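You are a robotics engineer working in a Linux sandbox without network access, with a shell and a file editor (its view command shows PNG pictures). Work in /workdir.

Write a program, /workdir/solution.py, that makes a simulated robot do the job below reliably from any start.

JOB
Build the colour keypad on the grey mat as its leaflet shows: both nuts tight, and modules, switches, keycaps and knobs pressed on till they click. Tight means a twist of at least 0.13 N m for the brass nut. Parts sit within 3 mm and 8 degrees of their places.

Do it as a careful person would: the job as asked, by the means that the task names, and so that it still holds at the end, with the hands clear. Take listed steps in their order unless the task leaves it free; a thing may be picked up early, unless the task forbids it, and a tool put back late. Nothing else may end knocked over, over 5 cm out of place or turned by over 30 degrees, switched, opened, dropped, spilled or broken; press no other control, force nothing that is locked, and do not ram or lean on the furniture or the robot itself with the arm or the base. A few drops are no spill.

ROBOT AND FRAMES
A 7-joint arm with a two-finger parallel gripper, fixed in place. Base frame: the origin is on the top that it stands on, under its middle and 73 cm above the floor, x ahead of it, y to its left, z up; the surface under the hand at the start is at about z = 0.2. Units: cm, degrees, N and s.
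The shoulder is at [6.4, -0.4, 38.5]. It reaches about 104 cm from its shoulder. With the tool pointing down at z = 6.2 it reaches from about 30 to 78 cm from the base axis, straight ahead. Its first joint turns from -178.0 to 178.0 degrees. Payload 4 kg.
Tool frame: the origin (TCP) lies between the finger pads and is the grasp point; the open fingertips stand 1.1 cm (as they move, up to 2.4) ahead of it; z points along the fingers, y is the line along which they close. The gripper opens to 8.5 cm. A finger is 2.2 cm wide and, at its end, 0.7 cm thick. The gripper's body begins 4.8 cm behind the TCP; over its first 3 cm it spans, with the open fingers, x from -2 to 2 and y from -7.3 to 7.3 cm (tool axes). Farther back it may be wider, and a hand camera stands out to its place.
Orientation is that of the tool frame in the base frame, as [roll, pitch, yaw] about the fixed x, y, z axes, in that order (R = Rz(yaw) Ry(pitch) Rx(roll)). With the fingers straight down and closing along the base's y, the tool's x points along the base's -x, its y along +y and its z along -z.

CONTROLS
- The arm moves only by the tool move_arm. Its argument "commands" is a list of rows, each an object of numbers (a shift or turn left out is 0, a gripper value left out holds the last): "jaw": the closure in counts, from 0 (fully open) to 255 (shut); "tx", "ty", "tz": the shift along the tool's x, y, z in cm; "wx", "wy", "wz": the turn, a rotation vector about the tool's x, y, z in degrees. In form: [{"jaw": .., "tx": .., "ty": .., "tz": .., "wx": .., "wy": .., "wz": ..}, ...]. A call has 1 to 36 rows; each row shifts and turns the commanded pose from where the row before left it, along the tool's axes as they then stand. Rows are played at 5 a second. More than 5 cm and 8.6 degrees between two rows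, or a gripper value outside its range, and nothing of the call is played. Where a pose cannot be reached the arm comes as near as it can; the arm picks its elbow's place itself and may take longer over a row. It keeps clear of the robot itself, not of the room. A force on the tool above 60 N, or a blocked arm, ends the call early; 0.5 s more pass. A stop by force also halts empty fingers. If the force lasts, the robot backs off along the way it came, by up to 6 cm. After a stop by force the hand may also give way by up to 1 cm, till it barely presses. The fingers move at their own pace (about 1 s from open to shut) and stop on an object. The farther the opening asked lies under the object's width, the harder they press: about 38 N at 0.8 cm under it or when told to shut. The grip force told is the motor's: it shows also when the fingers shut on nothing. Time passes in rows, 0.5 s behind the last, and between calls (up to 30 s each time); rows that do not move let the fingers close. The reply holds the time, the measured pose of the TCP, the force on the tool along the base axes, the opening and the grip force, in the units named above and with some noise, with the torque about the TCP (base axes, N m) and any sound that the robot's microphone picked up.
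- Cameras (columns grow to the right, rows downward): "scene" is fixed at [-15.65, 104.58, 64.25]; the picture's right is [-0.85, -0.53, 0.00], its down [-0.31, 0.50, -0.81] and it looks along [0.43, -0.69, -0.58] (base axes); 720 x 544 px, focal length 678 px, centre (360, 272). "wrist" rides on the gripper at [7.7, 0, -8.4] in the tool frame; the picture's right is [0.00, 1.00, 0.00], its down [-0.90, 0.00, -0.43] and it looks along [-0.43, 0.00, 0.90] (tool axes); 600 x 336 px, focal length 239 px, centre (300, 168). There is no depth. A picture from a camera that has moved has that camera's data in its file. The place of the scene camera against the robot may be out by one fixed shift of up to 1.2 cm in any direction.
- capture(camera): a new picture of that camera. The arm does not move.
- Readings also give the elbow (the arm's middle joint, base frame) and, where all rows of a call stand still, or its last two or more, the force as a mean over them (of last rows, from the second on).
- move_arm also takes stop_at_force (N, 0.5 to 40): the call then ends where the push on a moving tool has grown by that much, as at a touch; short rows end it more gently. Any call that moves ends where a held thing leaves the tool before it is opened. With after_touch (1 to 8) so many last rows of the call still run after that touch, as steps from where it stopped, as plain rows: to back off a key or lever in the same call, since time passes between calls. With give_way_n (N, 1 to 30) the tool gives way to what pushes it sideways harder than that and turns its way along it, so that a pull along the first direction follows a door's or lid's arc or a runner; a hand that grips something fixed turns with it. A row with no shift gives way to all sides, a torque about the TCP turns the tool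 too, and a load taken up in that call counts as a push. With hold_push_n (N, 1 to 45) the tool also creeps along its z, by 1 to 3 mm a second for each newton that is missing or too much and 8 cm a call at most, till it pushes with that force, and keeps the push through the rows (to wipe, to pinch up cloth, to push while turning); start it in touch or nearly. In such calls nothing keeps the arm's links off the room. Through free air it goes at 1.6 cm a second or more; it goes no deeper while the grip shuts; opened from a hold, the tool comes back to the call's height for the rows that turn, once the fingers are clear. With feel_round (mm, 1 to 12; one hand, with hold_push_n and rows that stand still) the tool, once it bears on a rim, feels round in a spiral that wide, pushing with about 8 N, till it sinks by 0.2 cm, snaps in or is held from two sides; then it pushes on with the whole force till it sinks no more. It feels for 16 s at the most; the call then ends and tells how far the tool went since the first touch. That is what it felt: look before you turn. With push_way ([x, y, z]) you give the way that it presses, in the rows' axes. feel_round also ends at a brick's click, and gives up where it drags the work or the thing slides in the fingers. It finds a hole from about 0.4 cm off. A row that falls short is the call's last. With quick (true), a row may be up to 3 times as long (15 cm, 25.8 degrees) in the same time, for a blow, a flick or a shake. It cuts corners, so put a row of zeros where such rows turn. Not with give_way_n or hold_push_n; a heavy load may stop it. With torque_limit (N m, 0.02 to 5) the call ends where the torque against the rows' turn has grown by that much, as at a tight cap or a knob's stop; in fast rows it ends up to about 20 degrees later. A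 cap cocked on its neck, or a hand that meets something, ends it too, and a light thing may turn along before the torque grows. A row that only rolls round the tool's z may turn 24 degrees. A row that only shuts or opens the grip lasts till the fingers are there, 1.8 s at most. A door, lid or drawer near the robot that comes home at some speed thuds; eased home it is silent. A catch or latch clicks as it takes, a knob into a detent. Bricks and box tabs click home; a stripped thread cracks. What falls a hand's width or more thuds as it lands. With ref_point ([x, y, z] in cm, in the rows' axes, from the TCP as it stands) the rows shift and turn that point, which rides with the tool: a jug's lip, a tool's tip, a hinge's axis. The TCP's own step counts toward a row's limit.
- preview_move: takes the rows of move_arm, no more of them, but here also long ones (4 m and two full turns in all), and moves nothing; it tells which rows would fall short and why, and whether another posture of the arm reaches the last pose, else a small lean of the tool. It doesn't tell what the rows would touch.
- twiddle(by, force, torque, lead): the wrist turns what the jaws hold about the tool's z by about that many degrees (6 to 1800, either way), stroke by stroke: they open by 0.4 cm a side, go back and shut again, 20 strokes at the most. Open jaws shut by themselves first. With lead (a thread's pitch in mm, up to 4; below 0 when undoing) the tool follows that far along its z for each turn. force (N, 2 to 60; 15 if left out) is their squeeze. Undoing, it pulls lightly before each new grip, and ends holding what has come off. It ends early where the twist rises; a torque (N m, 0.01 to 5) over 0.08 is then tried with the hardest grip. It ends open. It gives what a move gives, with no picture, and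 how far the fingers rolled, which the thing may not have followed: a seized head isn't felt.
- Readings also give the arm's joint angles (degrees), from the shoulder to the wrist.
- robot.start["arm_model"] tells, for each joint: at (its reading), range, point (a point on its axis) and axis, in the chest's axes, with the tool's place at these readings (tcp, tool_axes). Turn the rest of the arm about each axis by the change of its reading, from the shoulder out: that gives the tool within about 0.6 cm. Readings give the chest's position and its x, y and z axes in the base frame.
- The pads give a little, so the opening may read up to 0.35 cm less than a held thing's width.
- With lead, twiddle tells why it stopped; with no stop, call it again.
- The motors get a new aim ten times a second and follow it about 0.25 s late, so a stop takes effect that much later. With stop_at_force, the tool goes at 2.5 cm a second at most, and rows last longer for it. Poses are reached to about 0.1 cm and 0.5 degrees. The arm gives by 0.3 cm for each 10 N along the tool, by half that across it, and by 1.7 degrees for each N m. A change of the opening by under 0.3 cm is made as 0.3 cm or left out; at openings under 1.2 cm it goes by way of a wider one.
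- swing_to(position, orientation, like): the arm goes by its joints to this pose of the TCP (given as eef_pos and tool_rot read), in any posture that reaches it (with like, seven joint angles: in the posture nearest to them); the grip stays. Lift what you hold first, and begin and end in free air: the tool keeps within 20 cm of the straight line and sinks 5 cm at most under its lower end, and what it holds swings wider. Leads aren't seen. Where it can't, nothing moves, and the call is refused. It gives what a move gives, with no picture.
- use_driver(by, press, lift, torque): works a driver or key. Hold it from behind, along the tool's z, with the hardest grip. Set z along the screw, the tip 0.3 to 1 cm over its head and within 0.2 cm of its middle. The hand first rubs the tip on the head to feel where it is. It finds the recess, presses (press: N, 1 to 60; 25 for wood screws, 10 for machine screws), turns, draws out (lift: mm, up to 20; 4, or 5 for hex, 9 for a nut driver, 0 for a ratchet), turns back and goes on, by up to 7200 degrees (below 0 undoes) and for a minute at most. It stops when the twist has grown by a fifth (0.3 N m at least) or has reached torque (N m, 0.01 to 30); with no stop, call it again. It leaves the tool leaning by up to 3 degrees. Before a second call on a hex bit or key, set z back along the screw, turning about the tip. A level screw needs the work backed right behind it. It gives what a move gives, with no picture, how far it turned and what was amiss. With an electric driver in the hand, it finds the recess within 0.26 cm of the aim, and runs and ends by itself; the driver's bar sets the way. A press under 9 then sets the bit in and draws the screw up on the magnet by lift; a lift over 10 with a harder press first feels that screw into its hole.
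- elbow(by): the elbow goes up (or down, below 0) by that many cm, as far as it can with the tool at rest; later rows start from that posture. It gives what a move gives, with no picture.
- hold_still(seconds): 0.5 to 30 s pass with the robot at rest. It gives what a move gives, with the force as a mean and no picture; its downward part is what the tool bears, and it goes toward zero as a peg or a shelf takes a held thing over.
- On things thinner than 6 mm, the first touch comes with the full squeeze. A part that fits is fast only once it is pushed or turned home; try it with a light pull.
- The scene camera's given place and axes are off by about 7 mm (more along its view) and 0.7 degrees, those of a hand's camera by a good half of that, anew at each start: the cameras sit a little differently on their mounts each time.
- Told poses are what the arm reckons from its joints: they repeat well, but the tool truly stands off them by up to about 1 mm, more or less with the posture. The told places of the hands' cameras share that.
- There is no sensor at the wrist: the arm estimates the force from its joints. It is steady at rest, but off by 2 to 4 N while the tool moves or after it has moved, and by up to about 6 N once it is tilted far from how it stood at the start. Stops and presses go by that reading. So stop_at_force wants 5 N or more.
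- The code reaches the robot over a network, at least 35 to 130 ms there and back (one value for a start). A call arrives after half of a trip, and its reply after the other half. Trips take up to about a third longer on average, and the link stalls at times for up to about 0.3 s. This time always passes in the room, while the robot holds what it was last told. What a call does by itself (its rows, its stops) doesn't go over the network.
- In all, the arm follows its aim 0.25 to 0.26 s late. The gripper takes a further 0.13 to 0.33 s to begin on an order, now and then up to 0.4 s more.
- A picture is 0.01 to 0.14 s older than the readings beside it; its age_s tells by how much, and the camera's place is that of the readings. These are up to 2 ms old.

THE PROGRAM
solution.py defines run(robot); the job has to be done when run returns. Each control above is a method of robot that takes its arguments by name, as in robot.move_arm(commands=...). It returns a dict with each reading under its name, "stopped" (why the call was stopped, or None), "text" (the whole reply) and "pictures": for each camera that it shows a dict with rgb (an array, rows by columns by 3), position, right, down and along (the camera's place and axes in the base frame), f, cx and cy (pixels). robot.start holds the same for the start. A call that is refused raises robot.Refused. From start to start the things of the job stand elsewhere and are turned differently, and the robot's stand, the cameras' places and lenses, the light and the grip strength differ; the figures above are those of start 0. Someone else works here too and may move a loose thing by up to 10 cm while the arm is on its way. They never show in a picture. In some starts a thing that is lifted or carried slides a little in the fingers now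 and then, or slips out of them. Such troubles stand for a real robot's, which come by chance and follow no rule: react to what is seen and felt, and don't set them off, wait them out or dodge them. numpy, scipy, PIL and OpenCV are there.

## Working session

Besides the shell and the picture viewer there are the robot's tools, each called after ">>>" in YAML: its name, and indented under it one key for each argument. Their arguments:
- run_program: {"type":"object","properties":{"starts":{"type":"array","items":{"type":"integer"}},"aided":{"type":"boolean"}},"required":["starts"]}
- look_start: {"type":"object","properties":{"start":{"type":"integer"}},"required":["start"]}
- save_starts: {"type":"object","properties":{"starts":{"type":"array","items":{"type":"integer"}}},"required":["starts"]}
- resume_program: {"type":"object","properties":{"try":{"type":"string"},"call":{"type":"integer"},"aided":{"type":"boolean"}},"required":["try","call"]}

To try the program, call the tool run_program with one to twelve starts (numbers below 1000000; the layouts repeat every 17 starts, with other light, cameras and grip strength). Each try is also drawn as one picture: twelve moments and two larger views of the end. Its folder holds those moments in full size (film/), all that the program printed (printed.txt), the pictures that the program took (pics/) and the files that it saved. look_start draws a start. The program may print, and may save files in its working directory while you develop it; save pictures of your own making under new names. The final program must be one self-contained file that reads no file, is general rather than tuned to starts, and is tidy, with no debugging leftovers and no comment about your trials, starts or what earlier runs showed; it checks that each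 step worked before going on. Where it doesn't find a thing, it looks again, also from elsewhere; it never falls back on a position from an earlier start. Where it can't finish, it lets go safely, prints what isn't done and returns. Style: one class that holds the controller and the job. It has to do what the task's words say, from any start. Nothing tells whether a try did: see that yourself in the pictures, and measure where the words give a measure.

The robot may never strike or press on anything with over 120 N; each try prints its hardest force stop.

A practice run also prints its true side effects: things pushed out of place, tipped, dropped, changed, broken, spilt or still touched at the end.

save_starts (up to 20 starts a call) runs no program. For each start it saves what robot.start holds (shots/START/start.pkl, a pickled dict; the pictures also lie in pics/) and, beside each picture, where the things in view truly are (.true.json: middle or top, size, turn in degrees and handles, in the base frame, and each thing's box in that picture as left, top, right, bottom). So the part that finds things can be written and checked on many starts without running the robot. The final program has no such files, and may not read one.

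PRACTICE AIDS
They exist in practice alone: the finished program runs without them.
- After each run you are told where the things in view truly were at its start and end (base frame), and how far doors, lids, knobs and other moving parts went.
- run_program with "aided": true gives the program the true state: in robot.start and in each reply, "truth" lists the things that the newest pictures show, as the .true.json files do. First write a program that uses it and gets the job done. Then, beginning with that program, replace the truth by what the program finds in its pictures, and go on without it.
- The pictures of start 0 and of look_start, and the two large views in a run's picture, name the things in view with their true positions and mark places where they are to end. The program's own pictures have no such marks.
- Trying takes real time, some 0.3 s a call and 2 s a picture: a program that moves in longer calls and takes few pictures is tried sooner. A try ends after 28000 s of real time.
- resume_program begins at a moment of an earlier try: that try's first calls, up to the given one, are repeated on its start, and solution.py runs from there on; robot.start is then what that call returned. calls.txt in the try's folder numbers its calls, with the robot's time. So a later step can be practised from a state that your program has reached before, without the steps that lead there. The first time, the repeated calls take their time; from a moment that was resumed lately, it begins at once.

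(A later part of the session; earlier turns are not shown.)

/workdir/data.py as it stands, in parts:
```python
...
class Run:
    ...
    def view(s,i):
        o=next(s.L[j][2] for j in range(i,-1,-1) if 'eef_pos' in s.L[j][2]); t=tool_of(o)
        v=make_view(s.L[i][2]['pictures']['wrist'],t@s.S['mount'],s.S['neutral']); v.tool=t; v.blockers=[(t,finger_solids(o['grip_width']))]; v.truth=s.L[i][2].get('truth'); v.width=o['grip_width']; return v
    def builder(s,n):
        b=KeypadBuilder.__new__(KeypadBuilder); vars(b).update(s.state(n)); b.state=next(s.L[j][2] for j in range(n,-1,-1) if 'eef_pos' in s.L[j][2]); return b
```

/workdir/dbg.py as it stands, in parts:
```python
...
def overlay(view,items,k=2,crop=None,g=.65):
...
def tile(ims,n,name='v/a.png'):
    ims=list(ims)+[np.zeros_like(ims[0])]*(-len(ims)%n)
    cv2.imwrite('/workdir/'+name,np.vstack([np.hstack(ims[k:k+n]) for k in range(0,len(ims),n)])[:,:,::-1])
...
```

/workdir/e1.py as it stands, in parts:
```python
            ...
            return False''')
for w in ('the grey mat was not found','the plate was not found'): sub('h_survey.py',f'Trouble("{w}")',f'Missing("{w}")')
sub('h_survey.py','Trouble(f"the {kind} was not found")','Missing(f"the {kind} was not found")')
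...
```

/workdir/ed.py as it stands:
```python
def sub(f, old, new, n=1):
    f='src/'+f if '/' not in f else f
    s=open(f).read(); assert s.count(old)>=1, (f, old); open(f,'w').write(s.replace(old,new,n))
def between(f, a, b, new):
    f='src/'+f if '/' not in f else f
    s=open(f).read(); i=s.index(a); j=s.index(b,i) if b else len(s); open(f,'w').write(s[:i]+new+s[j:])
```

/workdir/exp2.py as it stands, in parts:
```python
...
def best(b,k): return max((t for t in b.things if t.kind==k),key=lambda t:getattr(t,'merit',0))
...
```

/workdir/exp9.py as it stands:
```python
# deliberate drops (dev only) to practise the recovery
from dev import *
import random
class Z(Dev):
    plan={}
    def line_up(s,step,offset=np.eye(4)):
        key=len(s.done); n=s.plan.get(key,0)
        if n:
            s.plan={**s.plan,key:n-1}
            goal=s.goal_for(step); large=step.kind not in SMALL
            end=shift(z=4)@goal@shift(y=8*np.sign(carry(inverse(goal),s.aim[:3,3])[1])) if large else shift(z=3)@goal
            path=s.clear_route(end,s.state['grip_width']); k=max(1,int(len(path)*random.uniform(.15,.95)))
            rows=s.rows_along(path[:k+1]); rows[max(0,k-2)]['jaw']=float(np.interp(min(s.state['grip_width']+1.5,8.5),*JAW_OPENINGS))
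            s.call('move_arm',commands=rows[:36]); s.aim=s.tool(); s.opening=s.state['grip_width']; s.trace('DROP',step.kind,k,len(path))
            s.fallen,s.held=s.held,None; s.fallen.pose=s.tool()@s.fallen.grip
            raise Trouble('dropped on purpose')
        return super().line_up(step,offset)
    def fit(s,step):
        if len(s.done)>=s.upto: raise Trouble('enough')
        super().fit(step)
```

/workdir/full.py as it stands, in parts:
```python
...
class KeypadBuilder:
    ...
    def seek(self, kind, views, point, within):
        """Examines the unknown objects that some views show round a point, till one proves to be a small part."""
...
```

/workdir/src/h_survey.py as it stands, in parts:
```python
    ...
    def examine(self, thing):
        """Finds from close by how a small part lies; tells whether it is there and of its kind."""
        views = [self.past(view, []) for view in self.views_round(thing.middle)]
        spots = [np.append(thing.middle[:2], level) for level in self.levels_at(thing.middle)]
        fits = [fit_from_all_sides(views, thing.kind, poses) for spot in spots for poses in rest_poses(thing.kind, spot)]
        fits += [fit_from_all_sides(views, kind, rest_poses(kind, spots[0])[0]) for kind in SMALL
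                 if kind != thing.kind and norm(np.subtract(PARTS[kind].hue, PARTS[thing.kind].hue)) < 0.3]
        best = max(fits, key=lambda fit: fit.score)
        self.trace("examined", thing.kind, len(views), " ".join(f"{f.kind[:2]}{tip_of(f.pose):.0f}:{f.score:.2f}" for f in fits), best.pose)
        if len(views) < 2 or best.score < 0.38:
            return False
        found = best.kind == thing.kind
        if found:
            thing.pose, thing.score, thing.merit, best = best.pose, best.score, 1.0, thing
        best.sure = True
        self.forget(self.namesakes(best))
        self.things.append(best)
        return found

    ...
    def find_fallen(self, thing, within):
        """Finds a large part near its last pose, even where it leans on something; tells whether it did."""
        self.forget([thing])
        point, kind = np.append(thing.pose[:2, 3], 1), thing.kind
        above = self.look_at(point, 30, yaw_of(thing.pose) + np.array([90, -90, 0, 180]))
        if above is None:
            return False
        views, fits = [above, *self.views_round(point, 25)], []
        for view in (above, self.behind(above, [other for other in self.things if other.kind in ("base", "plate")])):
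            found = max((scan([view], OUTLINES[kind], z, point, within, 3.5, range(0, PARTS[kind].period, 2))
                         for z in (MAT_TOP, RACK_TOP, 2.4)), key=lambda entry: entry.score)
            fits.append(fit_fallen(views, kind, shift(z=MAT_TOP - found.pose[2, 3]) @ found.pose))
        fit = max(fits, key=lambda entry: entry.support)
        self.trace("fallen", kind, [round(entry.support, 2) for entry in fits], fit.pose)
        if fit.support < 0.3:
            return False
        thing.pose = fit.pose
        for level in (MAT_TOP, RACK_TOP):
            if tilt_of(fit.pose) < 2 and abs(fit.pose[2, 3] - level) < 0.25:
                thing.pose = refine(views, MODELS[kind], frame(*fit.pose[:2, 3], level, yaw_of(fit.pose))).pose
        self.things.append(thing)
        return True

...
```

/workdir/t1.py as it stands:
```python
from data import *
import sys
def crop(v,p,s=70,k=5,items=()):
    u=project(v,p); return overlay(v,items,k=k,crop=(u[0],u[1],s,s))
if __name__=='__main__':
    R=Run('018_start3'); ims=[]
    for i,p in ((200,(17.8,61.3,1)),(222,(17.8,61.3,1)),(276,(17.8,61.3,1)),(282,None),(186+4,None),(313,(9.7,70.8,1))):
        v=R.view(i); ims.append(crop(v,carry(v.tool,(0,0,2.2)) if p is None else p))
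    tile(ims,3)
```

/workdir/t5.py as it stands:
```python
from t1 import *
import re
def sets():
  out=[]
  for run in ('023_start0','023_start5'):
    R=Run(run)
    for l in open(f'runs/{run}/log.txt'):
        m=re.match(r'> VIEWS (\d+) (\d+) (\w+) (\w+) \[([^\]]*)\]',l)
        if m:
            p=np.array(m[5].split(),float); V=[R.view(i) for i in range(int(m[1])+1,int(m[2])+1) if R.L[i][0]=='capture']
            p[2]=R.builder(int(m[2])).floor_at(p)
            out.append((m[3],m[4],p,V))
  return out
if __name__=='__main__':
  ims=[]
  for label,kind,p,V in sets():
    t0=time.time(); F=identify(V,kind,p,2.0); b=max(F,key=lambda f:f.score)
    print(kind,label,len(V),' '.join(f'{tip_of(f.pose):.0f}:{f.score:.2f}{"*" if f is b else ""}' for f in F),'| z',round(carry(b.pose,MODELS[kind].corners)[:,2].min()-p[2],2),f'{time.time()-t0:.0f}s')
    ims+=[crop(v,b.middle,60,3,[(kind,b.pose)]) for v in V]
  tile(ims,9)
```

>>> run_program:
  starts: [17,22,31,18]
  aided: true

```text
start 17: the program ran to its end; ended at 131 s after 66 calls; force stops 0; side effects: none; picture: runs/024_start17/film.png
truly, at the start (base frame, cm): keypad base middle [22.7, 43.5, 1.9], turned -86.0 degrees; keypad board middle [32.1, 43.0, 2.4], turned -90.0 degrees; switch plate middle [41.4, 43.0, 1.4], turned -90.0 degrees; brass nut middle [33.7, 58.4, 0.9], turned -5.0 degrees; brass nut middle [15.2, 56.5, 0.9], turned -28.0 degrees; radio module middle [32.6, 71.2, 0.8], turned -76.0 degrees; screen module middle [18.3, 68.9, 0.9], turned -59.0 degrees; key switch middle [29.7, 66.0, 1.1], turned -73.0 degrees; key switch middle [23.7, 59.8, 1.1], turned 129.0 degrees; key switch middle [36.3, 63.1, 1.1], turned 24.0 degrees; key switch middle [28.8,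 60.0, 1.1], turned 24.0 degrees; key switch middle [43.1, 65.5, 1.1], turned -143.0 degrees; key switch middle [25.7, 64.1, 1.1], turned 80.0 degrees; red keycap middle [40.2, 20.3, 0.8], turned 18.0 degrees; green keycap middle [36.8, 25.2, 0.8], turned -101.0 degrees; blue keycap middle [16.5, 20.0, 0.8], turned -89.0 degrees
truly, at the end (base frame, cm): keypad base middle [22.7, 43.5, 1.9], turned -86.0 degrees; keypad board middle [32.1, 43.1, 2.4], turned -88.0 degrees; switch plate middle [41.4, 43.0, 1.4], turned -90.0 degrees; brass nut middle [33.7, 58.4, 0.9], turned -5.0 degrees; brass nut middle [15.2, 56.5, 0.9], turned -28.0 degrees; radio module middle [32.6, 71.2, 0.8], turned -76.0 degrees; screen module middle [18.3, 68.9, 0.9], turned -59.0 degrees; key switch middle [29.7, 66.0, 1.1], turned -73.0 degrees; key switch middle [23.7, 59.8, 1.1], turned 129.0 degrees; key switch middle [36.3, 63.1, 1.1], turned 24.0 degrees; key switch middle [28.8, 60.0, 1.1], turned 24.0 degrees; key switch middle [43.1, 65.5, 1.1], turned -143.0 degrees; key switch middle [25.7, 64.1, 1.1], turned 80.0 degrees; red keycap middle [40.2, 20.3, 0.8], turned 18.0 degrees; green keycap middle [36.8, 25.2, 0.8], turned -101.0 degrees; blue keycap middle [16.5, 20.0, 0.8], turned -89.0 degrees
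CRASH ^^^^^^^^^^^^^^^^^^^^^
  File "/workdir/full.py", line 544, in scan
    pixels_per_cell = view.focal / norm(view.camera[:3, 3] - [*middle, z]) / scale
                                        ~~~~~~~~~~~~~~~~~~~^~~~~~~~~~~~~~
ValueError: operands could not be broadcast together with shapes (3,) (4,) 

done 1 slips ['board']

start 22: the program ran to its end; ended at 106 s after 52 calls; force stops 0; side effects: none; picture: runs/024_start22/film.png
truly, at the start (base frame, cm): keypad base middle [37.4, -22.8, 1.9], turned -175.0 degrees; keypad board middle [38.0, -32.1, 2.4], turned 180.0 degrees; switch plate middle [38.1, -41.9, 1.4], turned 178.0 degrees; brass nut middle [52.8, -28.7, 0.9], turned 97.0 degrees; brass nut middle [59.3, -40.8, 0.9], turned -60.0 degrees; radio module middle [53.9, -14.1, 0.8], turned -107.0 degrees; screen module middle [59.1, -21.2, 0.9], turned -24.0 degrees; key switch middle [59.1, -16.5, 1.1], turned 47.0 degrees; key switch middle [54.2, -33.9, 1.1], turned 90.0 degrees; key switch middle [65.2, -28.5, 1.1], turned -95.0 degrees; key switch middle [44.7, -15.5, 1.1], turned -89.0 degrees; key switch middle [61.9, -26.3, 1.1], turned 9.0 degrees; key switch middle [59.4, -32.7, 1.1], turned -12.0 degrees; red keycap middle [19.4, -37.8, 0.8], turned -81.0 degrees; green keycap middle [14.9, -44.2, 0.8], turned -11.0 degrees; yellow keycap middle [22.4, -41.8, 0.8], turned 19.0 degrees
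truly, at the end (base frame, cm): keypad base middle [37.4, -22.8, 1.9], turned -175.0 degrees; keypad board middle [38.0, -31.7, 2.4], turned -178.0 degrees; switch plate middle [38.1, -41.9, 1.4], turned 178.0 degrees; brass nut middle [52.8, -28.7, 0.9], turned 97.0 degrees; brass nut middle [59.3, -40.8, 0.9], turned -60.0 degrees; radio module middle [53.9, -14.1, 0.8], turned -107.0 degrees; screen module middle [59.1, -21.2, 0.9], turned -24.0 degrees; key switch middle [59.1, -16.5, 1.1], turned 47.0 degrees; key switch middle [54.2, -33.9, 1.1], turned 90.0 degrees; key switch middle [65.2, -28.5, 1.1], turned -95.0 degrees; key switch middle [44.7, -15.5, 1.1], turned -89.0 degrees; key switch middle [61.9, -26.3, 1.1], turned 9.0 degrees; key switch middle [59.4, -32.7, 1.1], turned -12.0 degrees; green keycap middle [14.9, -44.2, 0.8], turned -11.0 degrees; blue keycap middle [17.8, -21.1, 0.8], turned -126.0 degrees; yellow keycap middle [22.4, -41.8, 0.8], turned 19.0 degrees
CRASH ^^^^^^^^^^^^^^^^^^^^^
  File "/workdir/full.py", line 544, in scan
    pixels_per_cell = view.focal / norm(view.camera[:3, 3] - [*middle, z]) / scale
                                        ~~~~~~~~~~~~~~~~~~~^~~~~~~~~~~~~~
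ValueError: operands could not be broadcast together with shapes (3,) (4,) 

done 1 slips ['board']

start 31: the program ran to its end; ended at 203 s after 110 calls; force stops 0; side effects: none; picture: runs/024_start31/film.png
truly, at the start (base frame, cm): keypad base middle [14.7, 36.0, 1.8], turned 174.0 degrees; keypad board middle [32.1, 38.0, 2.4], turned -90.0 degrees; switch plate middle [40.0, 38.1, 1.4], turned -92.0 degrees; brass nut middle [29.8, 52.7, 0.9], turned -118.0 degrees; brass nut middle [23.1, 56.4, 0.9], turned -114.0 degrees; radio module middle [19.0, 51.0, 0.9], turned -166.0 degrees; screen module middle [29.8, 60.2, 0.9], turned 78.0 degrees; key switch middle [26.7, 48.2, 1.1], turned -74.0 degrees; key switch middle [23.9, 52.4, 1.1], turned 18.0 degrees; key switch middle [36.4, 53.1, 1.1], turned -147.0 degrees; key switch middle [20.8, 61.8, 1.1], turned -112.0 degrees; key switch middle [17.4, 55.8, 1.1], turned 75.0 degrees; key switch middle [29.0, 64.8, 1.1], turned 53.0 degrees; red keycap middle [36.3, 18.0, 0.8], turned -48.0 degrees; green keycap middle [19.2, 19.7, 0.8], turned 158.0 degrees; blue keycap middle [38.0, 22.8, 0.8], turned -1.0 degrees
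truly, at the end (base frame, cm): keypad base middle [19.6, 37.0, 1.9], turned 90.0 degrees; keypad board middle [31.5, 38.0, 2.4], turned -91.0 degrees; switch plate middle [40.0, 38.1, 1.4], turned -92.0 degrees; brass nut middle [29.8, 52.7, 0.9], turned -118.0 degrees; brass nut middle [23.1, 56.4, 0.9], turned -114.0 degrees; radio module middle [40.1, 56.0, 0.9], turned -120.0 degrees; screen module middle [29.8, 60.2, 0.9], turned 78.0 degrees; key switch middle [26.7, 48.2, 1.1], turned -74.0 degrees; key switch middle [23.9, 52.4, 1.1], turned 18.0 degrees; key switch middle [36.4, 53.1, 1.1], turned -147.0 degrees; key switch middle [20.8, 61.8, 1.1], turned -112.0 degrees; key switch middle [17.4, 55.8, 1.1], turned 75.0 degrees; key switch middle [29.0, 64.8, 1.1], turned 53.0 degrees; red keycap middle [36.3, 18.0, 0.8], turned -48.0 degrees; green keycap middle [19.2, 19.7, 0.8], turned 158.0 degrees; yellow keycap middle [30.1, 22.0, 0.8], turned 40.0 degrees
CRASH ^^^^^^^^^^^^^^^^^^^^^
  File "/workdir/full.py", line 544, in scan
    pixels_per_cell = view.focal / norm(view.camera[:3, 3] - [*middle, z]) / scale
                                        ~~~~~~~~~~~~~~~~~~~^~~~~~~~~~~~~~
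ValueError: operands could not be broadcast together with shapes (3,) (4,) 

done 1 slips ['board']

start 18: the program ran to its end; ended at 110 s after 50 calls; force stops 0; side effects: none; picture: runs/024_start18/film.png
truly, at the start (base frame, cm): keypad base middle [21.1, -47.0, 1.9], turned -90.0 degrees; keypad board middle [34.7, -52.6, 2.4], turned -87.0 degrees; switch plate middle [41.4, -47.0, 1.4], turned -90.0 degrees; brass nut middle [26.9, -26.0, 0.9], turned -35.0 degrees; brass nut middle [30.5, -32.1, 0.9], turned 99.0 degrees; radio module middle [40.4, -26.0, 0.9], turned 146.0 degrees; screen module middle [34.9, -22.1, 0.9], turned -37.0 degrees; key switch middle [25.5, -31.7, 1.1], turned 2.0 degrees; key switch middle [27.6, -36.8, 1.1], turned -152.0 degrees; key switch middle [35.5, -35.1, 1.1], turned 33.0 degrees; key switch middle [42.3, -19.6, 1.1], turned 126.0 degrees; key switch middle [42.0, -31.3, 1.1], turned 5.0 degrees; key switch middle [14.6, -38.9, 1.0], turned 177.0 degrees; red keycap middle [42.9, -69.8, 0.8], turned 175.0 degrees; green keycap middle [32.4, -68.6, 0.8], turned -147.0 degrees; blue keycap middle [42.9, -63.2, 0.8], turned -59.0 degrees
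truly, at the end (base frame, cm): keypad base middle [21.1, -47.0, 1.9], turned -90.0 degrees; keypad board middle [34.7, -53.8, 2.4], turned -88.0 degrees; switch plate middle [41.4, -47.0, 1.4], turned -90.0 degrees; brass nut middle [26.9, -26.0, 0.9], turned -35.0 degrees; brass nut middle [30.5, -32.1, 0.9], turned 99.0 degrees; radio module middle [40.4, -26.0, 0.9], turned 146.0 degrees; screen module middle [34.9, -22.1, 0.9], turned -37.0 degrees; key switch middle [25.5, -31.7, 1.1], turned 2.0 degrees; key switch middle [27.6, -36.8, 1.1], turned -152.0 degrees; key switch middle [35.5, -35.1, 1.1], turned 33.0 degrees; key switch middle [42.3, -19.6, 1.1], turned 126.0 degrees; key switch middle [42.0, -31.3, 1.1], turned 5.0 degrees; key switch middle [14.6, -38.9, 1.0], turned 177.0 degrees; red keycap middle [42.9, -69.8, 0.8], turned 175.0 degrees; green keycap middle [32.4, -68.6, 0.8], turned -147.0 degrees; blue keycap middle [42.9, -63.2, 0.8], turned -59.0 degrees
CRASH ^^^^^^^^^^^^^^^^^^^^^
  File "/workdir/full.py", line 544, in scan
    pixels_per_cell = view.focal / norm(view.camera[:3, 3] - [*middle, z]) / scale
                                        ~~~~~~~~~~~~~~~~~~~^~~~~~~~~~~~~~
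ValueError: operands could not be broadcast together with shapes (3,) (4,) 

done 1 slips ['board']
```

```bash
cd /workdir && python - <<'EOF'
from ed import *
sub('h_survey.py','OUTLINES[kind], z, point, within','OUTLINES[kind], z, point[:2], within')
EOF
./build.sh; cat > t6.py <<'EOF'
from t1 import *
ims=[]
for run in sys.argv[1:]:
    R=Run(run); caps=[i for i,l in enumerate(R.L) if l[0]=='capture'][-4:]; V=[R.view(i) for i in caps]; b=R.builder(caps[-1])
    b.trace=lambda *a: print(*[pp(x) if isinstance(x,np.ndarray) else x for x in a])
    b.look_at=lambda *a:V[0]; b.views_round=lambda *a:V[1:]
    t=[t for t in b.things if t.kind=='board'][0]; t0=time.time()
    print(b.find_fallen(t,10),pp(t.pose),time.time()-t0)
    ims+=[overlay(v,[('board',t.pose)],k=1) for v in V[:3]]
tile(ims,3)
EOF
python t6.py 024_start17 024_start22 024_start31 024_start18
```

```text
fallen board [np.float64(0.54), np.float64(0.54)] (32.06,43.08,1.11 y-88.1 t0.2)
True (32.06,43.08,1.20 y-88.1 t0.0) 6.233829498291016
fallen board [np.float64(0.51), np.float64(0.51)] (38.00,-31.73,1.09 y-178.4 t0.4)
True (37.99,-31.72,1.20 y-178.3 t0.0) 5.52699089050293
fallen board [np.float64(0.6), np.float64(0.6)] (31.45,38.01,1.22 y-91.0 t0.6)
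True (31.45,38.01,1.20 y-91.0 t0.0) 5.814475774765015
fallen board [np.float64(0.54), np.float64(0.54)] (34.62,-53.76,1.19 y-88.0 t0.4)
True (34.62,-53.75,1.20 y-88.1 t0.0) 5.454582452774048
```

```bash
cd /workdir && cat > t7.py <<'EOF'
from t5 import *
R=Run('023_start0'); S=sets()
for label,kind,p,V in [S[i] for i in (0,2,8,16)]:
    b=R.builder(30); b.trace=lambda *a: print(*[pp(x) if isinstance(x,np.ndarray) else x for x in a])
    for t in b.things: t.sure=t.merit>.15
    b.views_round=lambda *a:V; t0=time.time()
    print(label,kind,b.seek(kind,V[:2],p+(3,3,6),22),time.time()-t0)
EOF
python t7.py
```

```text
suspects radio 0.67@33,71 0.35@37,71 0.37@29,71 0.35@40,71 0.34@41,71 0.35@44,71 0.37@25,71 0.33@45,71 0.35@22,71 0.28@45,73 0.25@24,73 0.16@30,64
examined radio 3 ra-0:0.37 ra49:0.36 ra83:0.36 ra180:0.36 ra-35:0.58 ra-82:0.42 (32.77,70.81,0.26 y-75.1 t35.2)
start radio True 17.776752948760986
suspects nut 0.78@11,45 0.48@11,45
examined nut 3 nu-0:0.33 nu51:0.48 nu90:0.71 nu180:0.26 ye-0:0.22 (10.78,45.66,1.05 y-60.3 t89.5)
90 nut True 1.198570728302002
suspects switch 0.52@3,55 0.39@8,55 0.35@9,55 0.27@4,55 0.09@2,56
examined switch 3 sw0:0.12 sw44:0.13 sw89:0.28 sw180:0.51 sc0:0.23 kn0:0.31 wh-0:0.17 (3.20,54.97,1.65 y9.8 t180.0)
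180 switch True 3.0347900390625
suspects white 0.70@10,55 0.42@8,55 0.43@3,48 0.38@9,47 0.31@9,47 0.32@3,50 0.22@14,51 0.29@3,55 0.24@3,54 0.19@16,52 0.10@7,49 0.06@10,43
examined white 3 wh0:0.36 wh45:0.00 wh96:0.31 wh-180:0.26 sc0:0.46 sw-0:0.23 kn-0:0.31 (9.27,54.81,0.00 y89.4 t0.0)
examined white 3 wh0:0.33 wh39:0.24 wh87:0.36 wh180:0.26 sc0:0.45 sw0:0.21 kn0:0.30 (9.29,54.81,-0.00 y89.5 t0.0)
examined white 3 wh0:0.14 wh47:0.18 wh91:0.29 wh-180:0.19 sc0:0.19 sw-0:0.12 kn0:0.69 (3.25,48.94,0.00 y-44.0 t0.0)
examined white 3 wh0:0.26 wh47:0.22 wh89:0.43 wh-180:0.20 sc0:0.19 sw-0:0.17 kn-0:0.27 (8.96,47.64,0.89 y-68.9 t89.0)
90 white True 7.791910409927368
```

```bash
cd /workdir && python - <<'EOF'
from ed import *
sub('h_survey.py','        best.sure = True\n','        best.sure = found\n')
sub('h_survey.py','best.score < 0.38','best.score < 0.41')
EOF
./build.sh
```

```text
(no output)
```

>>> run_program:
  starts: [17,22,31,18]
  aided: true

```text
start 17: the program ran to its end; ended at 2124 s after 831 calls; force stops 0; side effects: none; picture: runs/025_start17/film.png
truly, at the start (base frame, cm): keypad base middle [22.7, 43.5, 1.9], turned -86.0 degrees; keypad board middle [32.1, 43.0, 2.4], turned -90.0 degrees; switch plate middle [41.4, 43.0, 1.4], turned -90.0 degrees; brass nut middle [33.7, 58.4, 0.9], turned -5.0 degrees; brass nut middle [15.2, 56.5, 0.9], turned -28.0 degrees; radio module middle [32.6, 71.2, 0.8], turned -76.0 degrees; screen module middle [18.3, 68.9, 0.9], turned -59.0 degrees; key switch middle [29.7, 66.0, 1.1], turned -73.0 degrees; key switch middle [23.7, 59.8, 1.1], turned 129.0 degrees; key switch middle [36.3, 63.1, 1.1], turned 24.0 degrees; key switch middle [28.8, 60.0, 1.1], turned 24.0 degrees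; key switch middle [43.1, 65.5, 1.1], turned -143.0 degrees; key switch middle [25.7, 64.1, 1.1], turned 80.0 degrees; red keycap middle [40.2, 20.3, 0.8], turned 18.0 degrees; green keycap middle [36.8, 25.2, 0.8], turned -101.0 degrees; blue keycap middle [16.5, 20.0, 0.8], turned -89.0 degrees
truly, at the end (base frame, cm): keypad base middle [22.7, 43.5, 1.9], turned -86.0 degrees; keypad board middle [22.7, 43.4, 3.0], turned -86.0 degrees; switch plate middle [22.7, 43.4, 2.6], turned -86.0 degrees; brass nut middle [32.1, 54.9, 0.9], turned 61.0 degrees; brass nut middle [23.5, 32.7, 3.8], turned -178.0 degrees; radio module middle [32.6, 71.2, 0.8], turned -76.0 degrees; screen module middle [22.4, 47.5, 3.0], turned -85.0 degrees; key switch middle [29.7, 66.0, 1.1], turned -73.0 degrees; key switch middle [24.9, 60.8, 1.0], turned 131.0 degrees; key switch middle [36.3, 63.1, 1.1], turned 24.0 degrees; key switch middle [24.2, 44.3, 3.1], turned 94.0 degrees; key switch middle [43.1, 65.5, 1.1], turned -143.0 degrees; key switch middle [25.7, 64.1, 1.1], turned 80.0 degrees; red keycap middle [40.2, 20.3, 0.8], turned 18.0 degrees; green keycap middle [36.8, 25.2, 0.8], turned -101.0 degrees; blue keycap middle [16.5, 20.0, 0.8], turned -89.0 degrees
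SKIP 3 nut there is no room to take the nut
SKIP 5 radio the radio could not be taken
Stopped: enough. Not done: switch, switch, switch, switch, switch, red, green, blue, yellow, white, purple, knob, knob.
done 8 slips ['board', 'plate', 'plate', 'nut', 'nut', 'nut', 'screen', 'switch']

start 22: the program ran to its end; ended at 1478 s after 779 calls; force stops 0; side effects: none; picture: runs/025_start22/film.png
truly, at the start (base frame, cm): keypad base middle [37.4, -22.8, 1.9], turned -175.0 degrees; keypad board middle [38.0, -32.1, 2.4], turned 180.0 degrees; switch plate middle [38.1, -41.9, 1.4], turned 178.0 degrees; brass nut middle [52.8, -28.7, 0.9], turned 97.0 degrees; brass nut middle [59.3, -40.8, 0.9], turned -60.0 degrees; radio module middle [53.9, -14.1, 0.8], turned -107.0 degrees; screen module middle [59.1, -21.2, 0.9], turned -24.0 degrees; key switch middle [59.1, -16.5, 1.1], turned 47.0 degrees; key switch middle [54.2, -33.9, 1.1], turned 90.0 degrees; key switch middle [65.2, -28.5, 1.1], turned -95.0 degrees; key switch middle [44.7, -15.5, 1.1], turned -89.0 degrees; key switch middle [61.9, -26.3, 1.1], turned 9.0 degrees; key switch middle [59.4, -32.7, 1.1], turned -12.0 degrees; red keycap middle [19.4, -37.8, 0.8], turned -81.0 degrees; green keycap middle [14.9, -44.2, 0.8], turned -11.0 degrees; yellow keycap middle [22.4, -41.8, 0.8], turned 19.0 degrees
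truly, at the end (base frame, cm): keypad base middle [37.4, -22.8, 1.9], turned -175.0 degrees; keypad board middle [37.5, -22.9, 3.0], turned -175.0 degrees; switch plate middle [37.4, -22.9, 2.6], turned -175.0 degrees; brass nut middle [26.6, -23.8, 3.8], turned -5.0 degrees; brass nut middle [47.1, -21.5, 3.6], turned -79.0 degrees; radio module middle [50.5, -20.1, 1.1], turned -175.0 degrees; screen module middle [41.6, -22.5, 3.0], turned 5.0 degrees; key switch middle [60.0, -18.1, 1.1], turned 70.0 degrees; key switch middle [38.4, -24.3, 3.1], turned 95.0 degrees; key switch middle [65.2, -28.5, 1.1], turned -95.0 degrees; key switch middle [54.0, -18.0, 1.1], turned -39.0 degrees; key switch middle [60.5, -30.2, 1.0], turned 29.0 degrees; key switch middle [51.4, -29.3, 1.1], turned -14.0 degrees; red keycap middle [19.4, -37.8, 0.8], turned -81.0 degrees; green keycap middle [14.9, -44.2, 0.8], turned -11.0 degrees; blue keycap middle [17.8, -21.1, 0.8], turned -126.0 degrees
SKIP 3 nut the nut met something over its place
SKIP 5 radio the radio was not found
Stopped: enough. Not done: switch, switch, switch, switch, switch, red, green, blue, yellow, white, purple, knob, knob.
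done 8 slips ['board', 'board', 'plate', 'plate', 'nut', 'nut', 'nut', 'radio', 'screen', 'switch', 'switch']

start 31: the program ran to its end; ended at 3256 s after 1420 calls; force stops 0; side effects: none; picture: runs/025_start31/film.png
truly, at the start (base frame, cm): keypad base middle [14.7, 36.0, 1.8], turned 174.0 degrees; keypad board middle [32.1, 38.0, 2.4], turned -90.0 degrees; switch plate middle [40.0, 38.1, 1.4], turned -92.0 degrees; brass nut middle [29.8, 52.7, 0.9], turned -118.0 degrees; brass nut middle [23.1, 56.4, 0.9], turned -114.0 degrees; radio module middle [19.0, 51.0, 0.9], turned -166.0 degrees; screen module middle [29.8, 60.2, 0.9], turned 78.0 degrees; key switch middle [26.7, 48.2, 1.1], turned -74.0 degrees; key switch middle [23.9, 52.4, 1.1], turned 18.0 degrees; key switch middle [36.4, 53.1, 1.1], turned -147.0 degrees; key switch middle [20.8, 61.8, 1.1], turned -112.0 degrees; key switch middle [17.4, 55.8, 1.1], turned 75.0 degrees; key switch middle [29.0, 64.8, 1.1], turned 53.0 degrees; red keycap middle [36.3, 18.0, 0.8], turned -48.0 degrees; green keycap middle [19.2, 19.7, 0.8], turned 158.0 degrees; blue keycap middle [38.0, 22.8, 0.8], turned -1.0 degrees
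truly, at the end (base frame, cm): keypad base middle [19.6, 37.0, 1.9], turned 90.0 degrees; keypad board middle [19.6, 37.0, 3.0], turned -90.0 degrees; switch plate middle [19.6, 37.0, 2.6], turned -90.0 degrees; brass nut middle [24.5, 50.2, 0.9], turned -112.0 degrees; brass nut middle [20.4, 53.7, 0.9], turned 49.0 degrees; radio module middle [19.5, 44.6, 3.0], turned -90.0 degrees; screen module middle [26.3, 50.2, 1.7], turned -55.0 degrees; key switch middle [26.6, 48.0, 1.1], turned -73.0 degrees; key switch middle [27.5, 46.1, 1.0], turned 37.0 degrees; key switch middle [21.2, 37.8, 3.1], turned -89.0 degrees; key switch middle [20.8, 61.8, 1.1], turned -112.0 degrees; key switch middle [17.4, 55.8, 1.1], turned 75.0 degrees; key switch middle [29.0, 64.8, 1.1], turned 53.0 degrees; red keycap middle [36.3, 18.0, 0.8], turned -48.0 degrees; green keycap middle [19.2, 19.7, 0.8], turned 158.0 degrees; blue keycap middle [38.0, 22.8, 0.8], turned -1.0 degrees
SKIP 3 nut there is no room to take the nut
SKIP 4 nut there is no room to take the nut
SKIP 6 screen the screen could not be taken
Stopped: enough. Not done: switch, switch, switch, switch, switch, red, green, blue, yellow, white, purple, knob, knob.
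done 8 slips ['board', 'plate', 'plate', 'nut', 'nut', 'radio', 'screen', 'switch']

start 18: the program ran to its end; ended at 3035 s after 1449 calls; force stops 0; side effects: none; picture: runs/025_start18/film.png
truly, at the start (base frame, cm): keypad base middle [21.1, -47.0, 1.9], turned -90.0 degrees; keypad board middle [34.7, -52.6, 2.4], turned -87.0 degrees; switch plate middle [41.4, -47.0, 1.4], turned -90.0 degrees; brass nut middle [26.9, -26.0, 0.9], turned -35.0 degrees; brass nut middle [30.5, -32.1, 0.9], turned 99.0 degrees; radio module middle [40.4, -26.0, 0.9], turned 146.0 degrees; screen module middle [34.9, -22.1, 0.9], turned -37.0 degrees; key switch middle [25.5, -31.7, 1.1], turned 2.0 degrees; key switch middle [27.6, -36.8, 1.1], turned -152.0 degrees; key switch middle [35.5, -35.1, 1.1], turned 33.0 degrees; key switch middle [42.3, -19.6, 1.1], turned 126.0 degrees; key switch middle [42.0, -31.3, 1.1], turned 5.0 degrees; key switch middle [14.6, -38.9, 1.0], turned 177.0 degrees; red keycap middle [42.9, -69.8, 0.8], turned 175.0 degrees; green keycap middle [32.4, -68.6, 0.8], turned -147.0 degrees; blue keycap middle [42.9, -63.2, 0.8], turned -59.0 degrees
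truly, at the end (base frame, cm): keypad base middle [21.1, -47.0, 1.9], turned -90.0 degrees; keypad board middle [21.1, -47.1, 3.0], turned -90.0 degrees; switch plate middle [21.1, -47.0, 2.6], turned -90.0 degrees; brass nut middle [21.1, -36.2, 3.8], turned 156.0 degrees; brass nut middle [27.6, -50.0, 0.9], turned 158.0 degrees; radio module middle [21.1, -39.6, 2.9], turned -90.0 degrees; screen module middle [21.1, -43.0, 2.9], turned -90.0 degrees; key switch middle [25.2, -33.4, 1.0], turned 146.0 degrees; key switch middle [22.7, -46.2, 3.1], turned -180.0 degrees; key switch middle [35.5, -35.1, 1.1], turned 33.0 degrees; key switch middle [42.3, -19.6, 1.1], turned 126.0 degrees; key switch middle [42.0, -31.3, 1.1], turned 5.0 degrees; key switch middle [14.6, -38.9, 1.0], turned 177.0 degrees; red keycap middle [42.9, -69.8, 0.8], turned 175.0 degrees; green keycap middle [32.4, -68.6, 0.8], turned -147.0 degrees; blue keycap middle [42.9, -63.2, 0.8], turned -59.0 degrees
SKIP 4 nut the nut could not be taken
Stopped: enough. Not done: switch, switch, switch, switch, switch, red, green, blue, yellow, white, purple, knob, knob.
done 8 slips ['board', 'plate', 'plate', 'nut', 'nut', 'radio', 'screen', 'switch']
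```

```bash
cd /workdir; cat > tr.sh <<'EOF'
#!/bin/bash
# tr.sh RUN step_from step_to [width]: trace lines of some steps, with call numbers
awk -v a=$2 -v b=$3 '/^#/{n=$1} /^=====/{s=$2} s!=""&&s>=a&&s<=b&&/^(>|=====)/{print n,$0}' /workdir/runs/$1/log.txt | grep -v "> keypad\|> check\|> in hand\|> pressed\|> touch" | cut -c1-${4:-190}
EOF
chmod +x tr.sh; ./tr.sh 025_start17 1 4 | head -60
```

```text
#44 ===== 1 board call 44
#46 > grasp board (32.11,42.96,1.20 y-90.0 t0.0) 0.00 1.00 0 0.00 0.83
#51 > DROP board 2 3
#51 > TROUBLE dropped on purpose
#61 > fallen board [np.float64(0.53), np.float64(0.53)] (31.66,43.16,1.16 y-89.3 t0.0)
#61 > truth [([31.6, 43.2, 2.4], -89.0, 0, [1.2, 3.5])]
#63 > grasp board (31.66,43.14,1.20 y-89.3 t0.0) 0.00 1.00 0 0.00 0.84
#74 > lowered 0.03
#77 > laid 0.63 (0.00,0.01,-0.04 y0.1 t0.2)
#77 ===== 2 plate call 77
#79 > grasp plate (41.41,43.02,1.20 y-90.0 t0.0) 0.00 1.00 0 0.00 0.31
#84 > DROP plate 3 5
#84 > TROUBLE dropped on purpose
#94 > fallen plate [np.float64(0.75), np.float64(0.75)] (38.26,43.56,1.13 y-88.1 t0.8)
#94 > truth [([38.2, 43.6, 1.4], -88.0, 0, [1.2, 1.5])]
#96 > grasp plate (38.25,43.56,1.20 y-88.1 t0.0) 0.00 1.00 0 0.00 1.46
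#101 > DROP plate 1 4
#101 > TROUBLE dropped on purpose
#111 > fallen plate [np.float64(0.74), np.float64(0.74)] (37.33,43.61,1.14 y-86.7 t0.2)
#111 > truth [([37.3, 43.6, 1.4], -87.0, 0, [1.2, 1.5])]
#113 > grasp plate (37.33,43.60,1.20 y-86.7 t0.0) 0.00 1.00 0 0.00 2.34
#124 > lowered 0.57
#127 > laid 0.75 (-0.04,0.01,0.05 y0.2 t0.9)
#127 ===== 3 nut call 127
#129 > grasp nut (33.70,58.33,0.20 y0.5 t0.0) 0.79 1.73 0 0 1.45
#134 > DROP nut 5 7
#134 > TROUBLE dropped on purpose
#140 > suspects nut 0.82@15,57 0.80@15,57 0.51@26,56 0.49@26,56 0.35@32,37
#147 > examined nut 3 nu0:0.67 nu46:0.48 nu91:0.42 nu-180:0.36 ye-0:0.22 (15.22,56.52,0.20 y-3.7 t0.0)
#147 > truth [([26.3, 55.8, 1.2], 30.0, 59, [-0.2, 2.7]), ([15.2, 56.5, 0.9], -28.0, 0, [0.2, 1.6])]
#149 > grasp nut (15.25,56.51,0.20 y-10.8 t0.0) 0.78 1.33 0 0 0.65
#153 > set down nut (18.12,60.99,0.20 y80.0 t0.0) 0.20
#159 > grasp nut (18.22,60.94,0.20 y83.5 t0.0) 0.78 1.33 0 0 1.90
#164 > DROP nut 2 4
#164 > TROUBLE dropped on purpose
#170 > suspects nut 0.54@26,56 0.50@26,56 0.45@19,60 0.42@19,60 0.33@30,37
#177 > examined nut 3 nu-0:0.46 nu59:0.61 nu87:0.37 nu180:0.28 nu0:0.25 nu48:0.20 nu91:0.21 nu180:0.27 ye-0:0.26 (25.73,55.78,0.90 y0.9 t59.1)
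#177 > truth [([26.3, 55.8, 1.2], 30.0, 59, [-0.2, 2.7]), ([18.6, 60.2, 0.9], -5.0, 0, [0.2, 1.6])]
#183 > examined nut 3 nu-0:0.48 nu58:0.57 nu91:0.40 nu-180:0.28 nu-0:0.21 nu50:0.23 nu87:0.21 nu180:0.24 ye-0:0.22 (25.74,55.75,0.89 y3.3 t58.3)
#183 > TROUBLE there is no room to take the nut
#191 > examined nut 3 nu-0:0.46 nu57:0.60 nu86:0.39 nu180:0.30 nu-0:0.21 nu51:0.22 nu88:0.21 nu180:0.24 ye0:0.23 (25.75,55.78,0.87 y1.4 t57.2)
#191 > TROUBLE there is no room to take the nut
#199 > examined nut 3 nu-0:0.48 nu59:0.61 nu84:0.40 nu180:0.30 nu-0:0.23 nu51:0.19 nu91:0.22 nu180:0.24 ye-0:0.25 (25.72,55.74,0.90 y2.5 t59.2)
#199 > TROUBLE there is no room to take the nut
#207 > examined nut 3 nu0:0.46 nu58:0.59 nu87:0.39 nu-180:0.27 nu-0:0.21 nu47:0.22 nu89:0.21 nu-180:0.20 ye-0:0.24 (25.75,55.77,0.89 y1.7 t58.5)
#207 > TROUBLE there is no room to take the nut
#215 > examined nut 3 nu0:0.45 nu59:0.61 nu90:0.41 nu180:0.30 nu0:0.21 nu46:0.19 nu92:0.20 nu180:0.26 ye-0:0.24 (25.73,55.75,0.90 y1.7 t59.2)
#215 > TROUBLE there is no room to take the nut
#223 > examined nut 3 nu-0:0.47 nu59:0.58 nu90:0.38 nu-180:0.30 nu-0:0.20 nu51:0.22 nu90:0.20 nu180:0.26 ye-0:0.27 (25.74,55.78,0.90 y2.1 t59.4)
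#223 > TROUBLE there is no room to take the nut
#223 ===== 4 nut call 223
#231 > examined nut 3 nu-0:0.45 nu57:0.60 nu88:0.39 nu180:0.27 nu-0:0.21 nu45:0.20 nu89:0.21 nu180:0.24 ye-0:0.23 (25.74,55.74,0.87 y2.5 t57.5)
#231 > TROUBLE there is no room to take the nut
#239 > examined nut 3 nu0:0.46 nu57:0.61 nu86:0.38 nu180:0.29 nu-0:0.19 nu52:0.22 nu89:0.21 nu180:0.25 ye-0:0.24 (25.75,55.77,0.87 y1.2 t57.3)
#239 > TROUBLE there is no room to take the nut
#247 > examined nut 3 nu-0:0.45 nu59:0.54 nu86:0.36 nu-180:0.30 nu-0:0.22 nu47:0.22 nu90:0.22 nu-180:0.23 ye0:0.23 (25.73,55.71,0.90 y4.2 t59.4)
#247 > TROUBLE there is no room to take the nut
#255 > examined nut 3 nu-0:0.45 nu56:0.61 nu91:0.37 nu180:0.29 nu-0:0.20 nu51:0.22 nu92:0.22 nu180:0.23 ye-0:0.25 (25.77,55.76,0.85 y1.8 t56.2)
#255 > TROUBLE there is no room to take the nut
#263 > examined nut 3 nu-0:0.44 nu60:0.58 nu91:0.37 nu-180:0.30 nu-0:0.23 nu47:0.20 nu88:0.22 nu180:0.25 ye0:0.24 (25.72,55.78,0.92 y1.1 t60.4)
```

```bash
cd /workdir && cat > tr.sh <<'EOF'
#!/bin/bash
# tr.sh RUN step_from step_to [width]: trace lines of some steps, with call numbers; examined lines are cut to their result
awk -v a=$2 -v b=$3 '/^#/{n=$1} /^=====/{s=$2} s!=""&&s>=a&&s<=b&&/^(>|=====)/{print n,$0}' /workdir/runs/$1/log.txt | grep -v "> keypad\|> check\|> in hand\|> pressed\|> touch\|on purpose" | python3 -c "
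import sys,re
for l in sys.stdin:
    m=re.match(r'(#\d+ > examined \w+ \d) (.*) (\(.*\))',l)
    if m: l=m[1]+' '+' '.join(sorted(m[2].split(),key=lambda s:-float(s.split(':')[1]))[:2])+' '+m[3]
    print(l.rstrip().replace('np.float64','')[:${4:-150}])"
EOF
./tr.sh 025_start17 4 5 | tail -n +14 | head -48
```

```text
#279 > examined nut 3 nu56:0.63 nu0:0.46 (25.77,55.80,0.84 y-0.3 t55.6)
#284 > grasp nut (25.85,55.78,0.84 y-1.1 t55.6) 0.63 1.00 -40 0 -0.05
#288 > set down nut (32.12,54.99,0.20 y60.0 t0.0) 15.42
#294 > grasp nut (32.07,54.88,0.20 y56.2 t0.0) 0.78 1.33 0 0 2.30
#299 > DROP nut 2 8
#306 > suspects nut 0.78@19,60 0.64@32,55 0.62@32,55 0.49@32,50 0.48@32,50 0.50@38,50 0.52@42,50 0.52@42,50 0.43@37,50 0.33@36,37 0.23@37,43 0.26@37,3
#313 > examined nut 3 nu-0:0.68 nu40:0.52 (18.62,60.21,0.20 y-8.5 t0.0)
#313 > truth [([32.1, 54.9, 0.9], 61.0, 0, [0.2, 1.6]), ([18.6, 60.2, 0.9], -5.0, 0, [0.2, 1.6])]
#315 > grasp nut (18.68,60.16,0.20 y-4.1 t0.0) 0.79 1.34 0 0 1.45
#326 > turned 2100 0.19
#327 ===== 5 radio call 327
#327 > search radio
#363 > suspects radio 0.51@33,71 0.41@33,70 0.40@29,71 0.39@23,71 0.38@17,17 0.38@16,18 0.35@26,71 0.33@47,17 0.34@45,71 0.34@17,73 0.28@39,70 0.31@16
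#364 > examined radio 0 ra-0:0.00 ra45:0.00 (32.67,71.17,0.00 y-0.0 t0.0)
#364 > examined radio 0 ra-0:0.00 ra45:0.00 (29.38,71.34,0.00 y-0.0 t0.0)
#366 > examined radio 1 ra45:0.34 ra-46:0.32 (24.02,70.80,0.32 y89.3 t45.1)
#366 > examined radio 0 ra-0:0.00 ra45:0.00 (16.59,17.41,0.20 y-0.0 t0.0)
#366 > search radio
#375 > STUCK
#407 > examined radio 0 ra-0:0.00 ra45:0.00 (32.54,71.54,0.00 y-0.0 t0.0)
#407 > missed radio (32.54,71.54,-0.00 y-74.1 t0.0) 0.36
#411 > examined radio 0 ra-0:0.00 ra45:0.00 (32.57,71.44,0.00 y-0.0 t0.0)
#411 > missed radio (32.57,71.44,-0.00 y-76.3 t0.0) 0.37
#415 > examined radio 0 ra-0:0.00 ra45:0.00 (32.55,71.44,0.00 y-0.0 t0.0)
#415 > missed radio (32.55,71.44,-0.00 y-76.1 t0.0) 0.37
#419 > examined radio 0 ra-0:0.00 ra45:0.00 (32.56,71.45,0.00 y-0.0 t0.0)
#419 > missed radio (32.56,71.45,-0.00 y-76.1 t0.0) 0.37
#423 > examined radio 0 ra-0:0.00 ra45:0.00 (32.57,71.45,0.00 y-0.0 t0.0)
#423 > missed radio (32.57,71.45,-0.00 y-76.1 t0.0) 0.37
#427 > examined radio 0 ra-0:0.00 ra45:0.00 (32.55,71.42,0.00 y-0.0 t0.0)
#427 > missed radio (32.55,71.42,-0.00 y-76.3 t0.0) 0.37
#431 > examined radio 0 ra-0:0.00 ra45:0.00 (32.56,71.46,0.00 y-0.0 t0.0)
#431 > missed radio (32.56,71.46,-0.00 y-75.7 t0.0) 0.36
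#435 > examined radio 0 ra-0:0.00 ra45:0.00 (32.53,71.44,0.00 y-0.0 t0.0)
#435 > missed radio (32.53,71.44,-0.00 y-76.1 t0.0) 0.37
#439 > examined radio 0 ra-0:0.00 ra45:0.00 (32.54,71.46,0.00 y-0.0 t0.0)
#439 > missed radio (32.54,71.46,-0.00 y-76.1 t0.0) 0.37
#443 > examined radio 0 ra-0:0.00 ra45:0.00 (32.55,71.45,0.00 y-0.0 t0.0)
#443 > missed radio (32.55,71.45,-0.00 y-77.1 t0.0) 0.36
#447 > TROUBLE the radio could not be taken
#447 > examined radio 0 ra-0:0.00 ra45:0.00 (32.54,71.47,0.00 y-0.0 t0.0)
#447 > missed radio (32.54,71.47,-0.00 y-76.4 t0.0) 0.36
#451 > examined radio 0 ra-0:0.00 ra45:0.00 (32.54,71.42,0.00 y-0.0 t0.0)
#451 > missed radio (32.54,71.42,-0.00 y-76.2 t0.0) 0.36
#455 > examined radio 0 ra-0:0.00 ra45:0.00 (32.54,71.47,0.00 y-0.0 t0.0)
#455 > missed radio (32.54,71.47,-0.00 y-76.5 t0.0) 0.38
#459 > examined radio 0 ra-0:0.00 ra45:0.00 (32.56,71.43,0.00 y-0.0 t0.0)
#459 > missed radio (32.56,71.43,-0.00 y-76.1 t0.0) 0.37
```

```bash
cd /workdir && ./tr.sh 025_start22 3 5 | head -70
```

```text
#136 ===== 3 nut call 136
#138 > grasp nut (52.71,-28.63,0.20 y-1.8 t0.0) 0.78 1.29 0 0 1.98
#143 > DROP nut 6 7
#150 > suspects nut 0.50@44,-30 0.39@44,-22 0.43@44,-36 0.27@49,-23 0.27@49,-24 0.26@65,-29
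#157 > examined nut 3 nu98:0.33 nu50:0.21 (43.63,-29.74,1.43 y-0.1 t97.7)
#165 > examined nut 3 nu92:0.24 nu45:0.21 (43.93,-22.50,3.49 y6.0 t91.7)
#171 > examined nut 3 nu95:0.27 nu95:0.23 (43.66,-36.36,1.37 y0.9 t94.8)
#171 > truth [([49.2, -23.0, 3.4], 140.0, 0, [2.7, 4.1]), ([59.3, -40.8, 0.9], -60.0, 0, [0.2, 1.6])]
#173 > grasp nut (59.17,-40.81,0.20 y0.8 t0.0) 0.75 0.82 0 0 4.17
#178 > DROP nut 6 8
#185 > suspects nut 0.76@53,-29 0.74@53,-29 0.48@44,-30 0.48@44,-32 0.45@44,-30 0.39@49,-23 0.38@49,-23 0.37@45,-22 0.40@44,-36 0.23@65,-29
#192 > examined nut 3 nu36:0.57 nu0:0.56 (52.34,-28.95,0.55 y-26.6 t35.6)
#192 > truth [([49.2, -23.0, 3.4], 140.0, 0, [2.7, 4.1]), ([52.9, -29.2, 0.9], -39.0, 0, [0.2, 1.6])]
#198 > examined nut 3 nu0:0.57 nu35:0.57 (52.81,-29.22,0.20 y-0.3 t0.0)
#200 > grasp nut (52.74,-29.20,0.20 y5.0 t0.0) 0.57 1.00 0 0 1.35
#207 > TROUBLE the nut met something over its place
#208 > set down nut (53.97,-22.08,0.20 y-20.0 t0.0) 0.40
#214 > grasp nut (53.96,-22.12,0.20 y-20.5 t0.0) 0.75 1.30 0 0 1.83
#221 > TROUBLE the nut met something over its place
#222 > set down nut (53.97,-20.08,0.20 y-20.0 t0.0) 0.10
#228 > grasp nut (54.03,-20.11,0.20 y-24.5 t0.0) 0.76 1.31 0 0 1.94
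#235 > TROUBLE the nut met something over its place
#236 > set down nut (53.97,-20.08,0.20 y-20.0 t0.0) 0.00
#242 > grasp nut (54.04,-20.17,0.20 y-22.9 t0.0) 0.76 1.31 0 0 2.00
#249 > TROUBLE the nut met something over its place
#250 > set down nut (53.97,-20.08,0.20 y-20.0 t0.0) 0.10
#256 > grasp nut (53.96,-20.15,0.20 y-21.7 t0.0) 0.75 1.30 0 0 1.97
#263 > TROUBLE the nut met something over its place
#264 > set down nut (53.97,-20.08,0.20 y-20.0 t0.0) 0.20
#270 > grasp nut (54.03,-20.19,0.20 y-21.9 t0.0) 0.76 1.31 0 0 1.98
#277 > TROUBLE the nut met something over its place
#279 ===== 4 nut call 279
#279 > search nut
#303 > suspects nut 0.53@44,-44 0.51@48,-20 0.46@44,-22 0.46@47,-23 0.46@49,-23 0.46@32,-43 0.34@45,-30 0.41@51,-23 0.38@46,-20 0.35@42,-22 0.36@32,-4
#310 > examined nut 3 nu97:0.35 nu98:0.24 (43.65,-43.56,1.41 y-0.1 t96.8)
#316 > examined nut 3 nu48:0.41 nu49:0.39 (47.67,-21.41,3.21 y92.4 t47.9)
#322 > examined nut 3 nu-0:0.43 nu41:0.42 (49.23,-23.02,2.70 y-8.6 t0.0)
#324 > grasp nut (49.19,-23.06,2.70 y-7.4 t0.0) 0.43 1.00 0 0 0.33
#329 > DROP nut 3 8
#338 > suspects nut 0.37@31,-30 0.36@46,-23 0.33@45,-30 0.30@32,-37 0.24@45,-30 0.21@37,-36 0.21@44,-37 0.18@35,-36 0.22@32,-40 0.19@45,-42
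#351 > examined nut 3 nu97:0.34 nu99:0.26 (30.66,-29.67,1.42 y0.4 t97.4)
#357 > examined nut 3 nu0:0.45 nu42:0.43 (45.48,-23.24,2.70 y14.2 t0.0)
#357 > truth [([45.5, -23.3, 3.6], 154.0, 0, [2.9, 4.3]), ([47.6, -20.9, 3.7], -22.0, 63, [2.1, 5.4])]
#365 > examined nut 3 nu0:0.51 nu36:0.50 (45.48,-23.30,2.70 y-4.5 t0.0)
#369 > grasp nut (45.42,-23.28,2.70 y-4.6 t0.0) 0.51 1.00 0 0 0.31
#381 > turned 2100 0.20
#382 ===== 5 radio call 382
#382 > search radio
#406 > suspects radio 0.54@54,-14 0.53@54,-14 0.37@54,-14 0.34@66,-23 0.30@13,-16 0.29@66,-27 0.33@68,-17 0.31@66,-45 0.28@66,-32 0.30@69,-16 0.29@67,
#414 > examined radio 3 ra-45:0.42 ra44:0.32 (53.74,-14.61,0.32 y-107.3 t44.8)
#420 > examined radio 3 ra-44:0.42 ra43:0.32 (53.73,-14.60,0.32 y-107.4 t44.4)
#423 > grasp radio (53.79,-14.57,0.32 y-103.8 t44.4) 0.42 1.00 -25 0 1.33
#427 > set down radio (53.97,-18.08,0.20 y160.0 t0.0) 19.31
#433 > grasp radio (53.95,-18.26,0.20 y159.6 t0.0) 0.70 1.36 0 0 1.95
#438 > DROP radio 3 6
#446 > suspects radio 0.29@66,-27 0.23@68,-17
#446 > truth [([50.7, -20.3, 1.2], -178.0, 90, [0.2, 2.1])]
#446 > search radio
#471 > suspects radio 0.34@66,-22 0.32@13,-16 0.32@66,-26 0.30@66,-31 0.31@66,-45 0.25@12,-46 0.30@69,-46 0.25@12,-46 0.28@67,-16 0.26@68,-17 0.23@12,
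#477 > examined radio 3 ra-47:0.20 ra47:0.19 (66.77,-19.65,0.33 y0.2 t46.8)
#479 > examined radio 1 ra-46:0.28 ra85:0.26 (14.75,-16.81,0.52 y-90.2 t46.2)
#485 > examined radio 3 ra92:0.18 ra180:0.18 (64.17,-26.65,1.24 y-97.7 t180.0)
#491 > examined radio 3 ra-180:0.20 ra-41:0.20 (65.71,-44.56,0.29 y-179.9 t40.7)
#491 > search radio
#531 > suspects radio 0.38@66,-31 0.13@34,-31 0.35@66,-26 0.35@66,-22 0.32@66,-38 0.32@66,-21 0.30@12,-16 0.32@68,-17 0.26@66,-40 0.24@13,-16 0.09@52,
#537 > examined radio 3 ra43:0.20 ra-53:0.18 (65.70,-28.35,0.30 y175.1 t42.6)
#543 > examined radio 3 ra45:0.18 ra180:0.17 (66.79,-24.20,0.32 y178.9 t45.4)
#549 > examined radio 3 ra47:0.20 ra-48:0.19 (66.76,-19.25,0.33 y179.0 t47.2)
#557 > examined radio 3 ra94:0.21 ra-93:0.19 (67.88,-40.33,1.01 y-179.7 t93.7)
#557 > search radio
```

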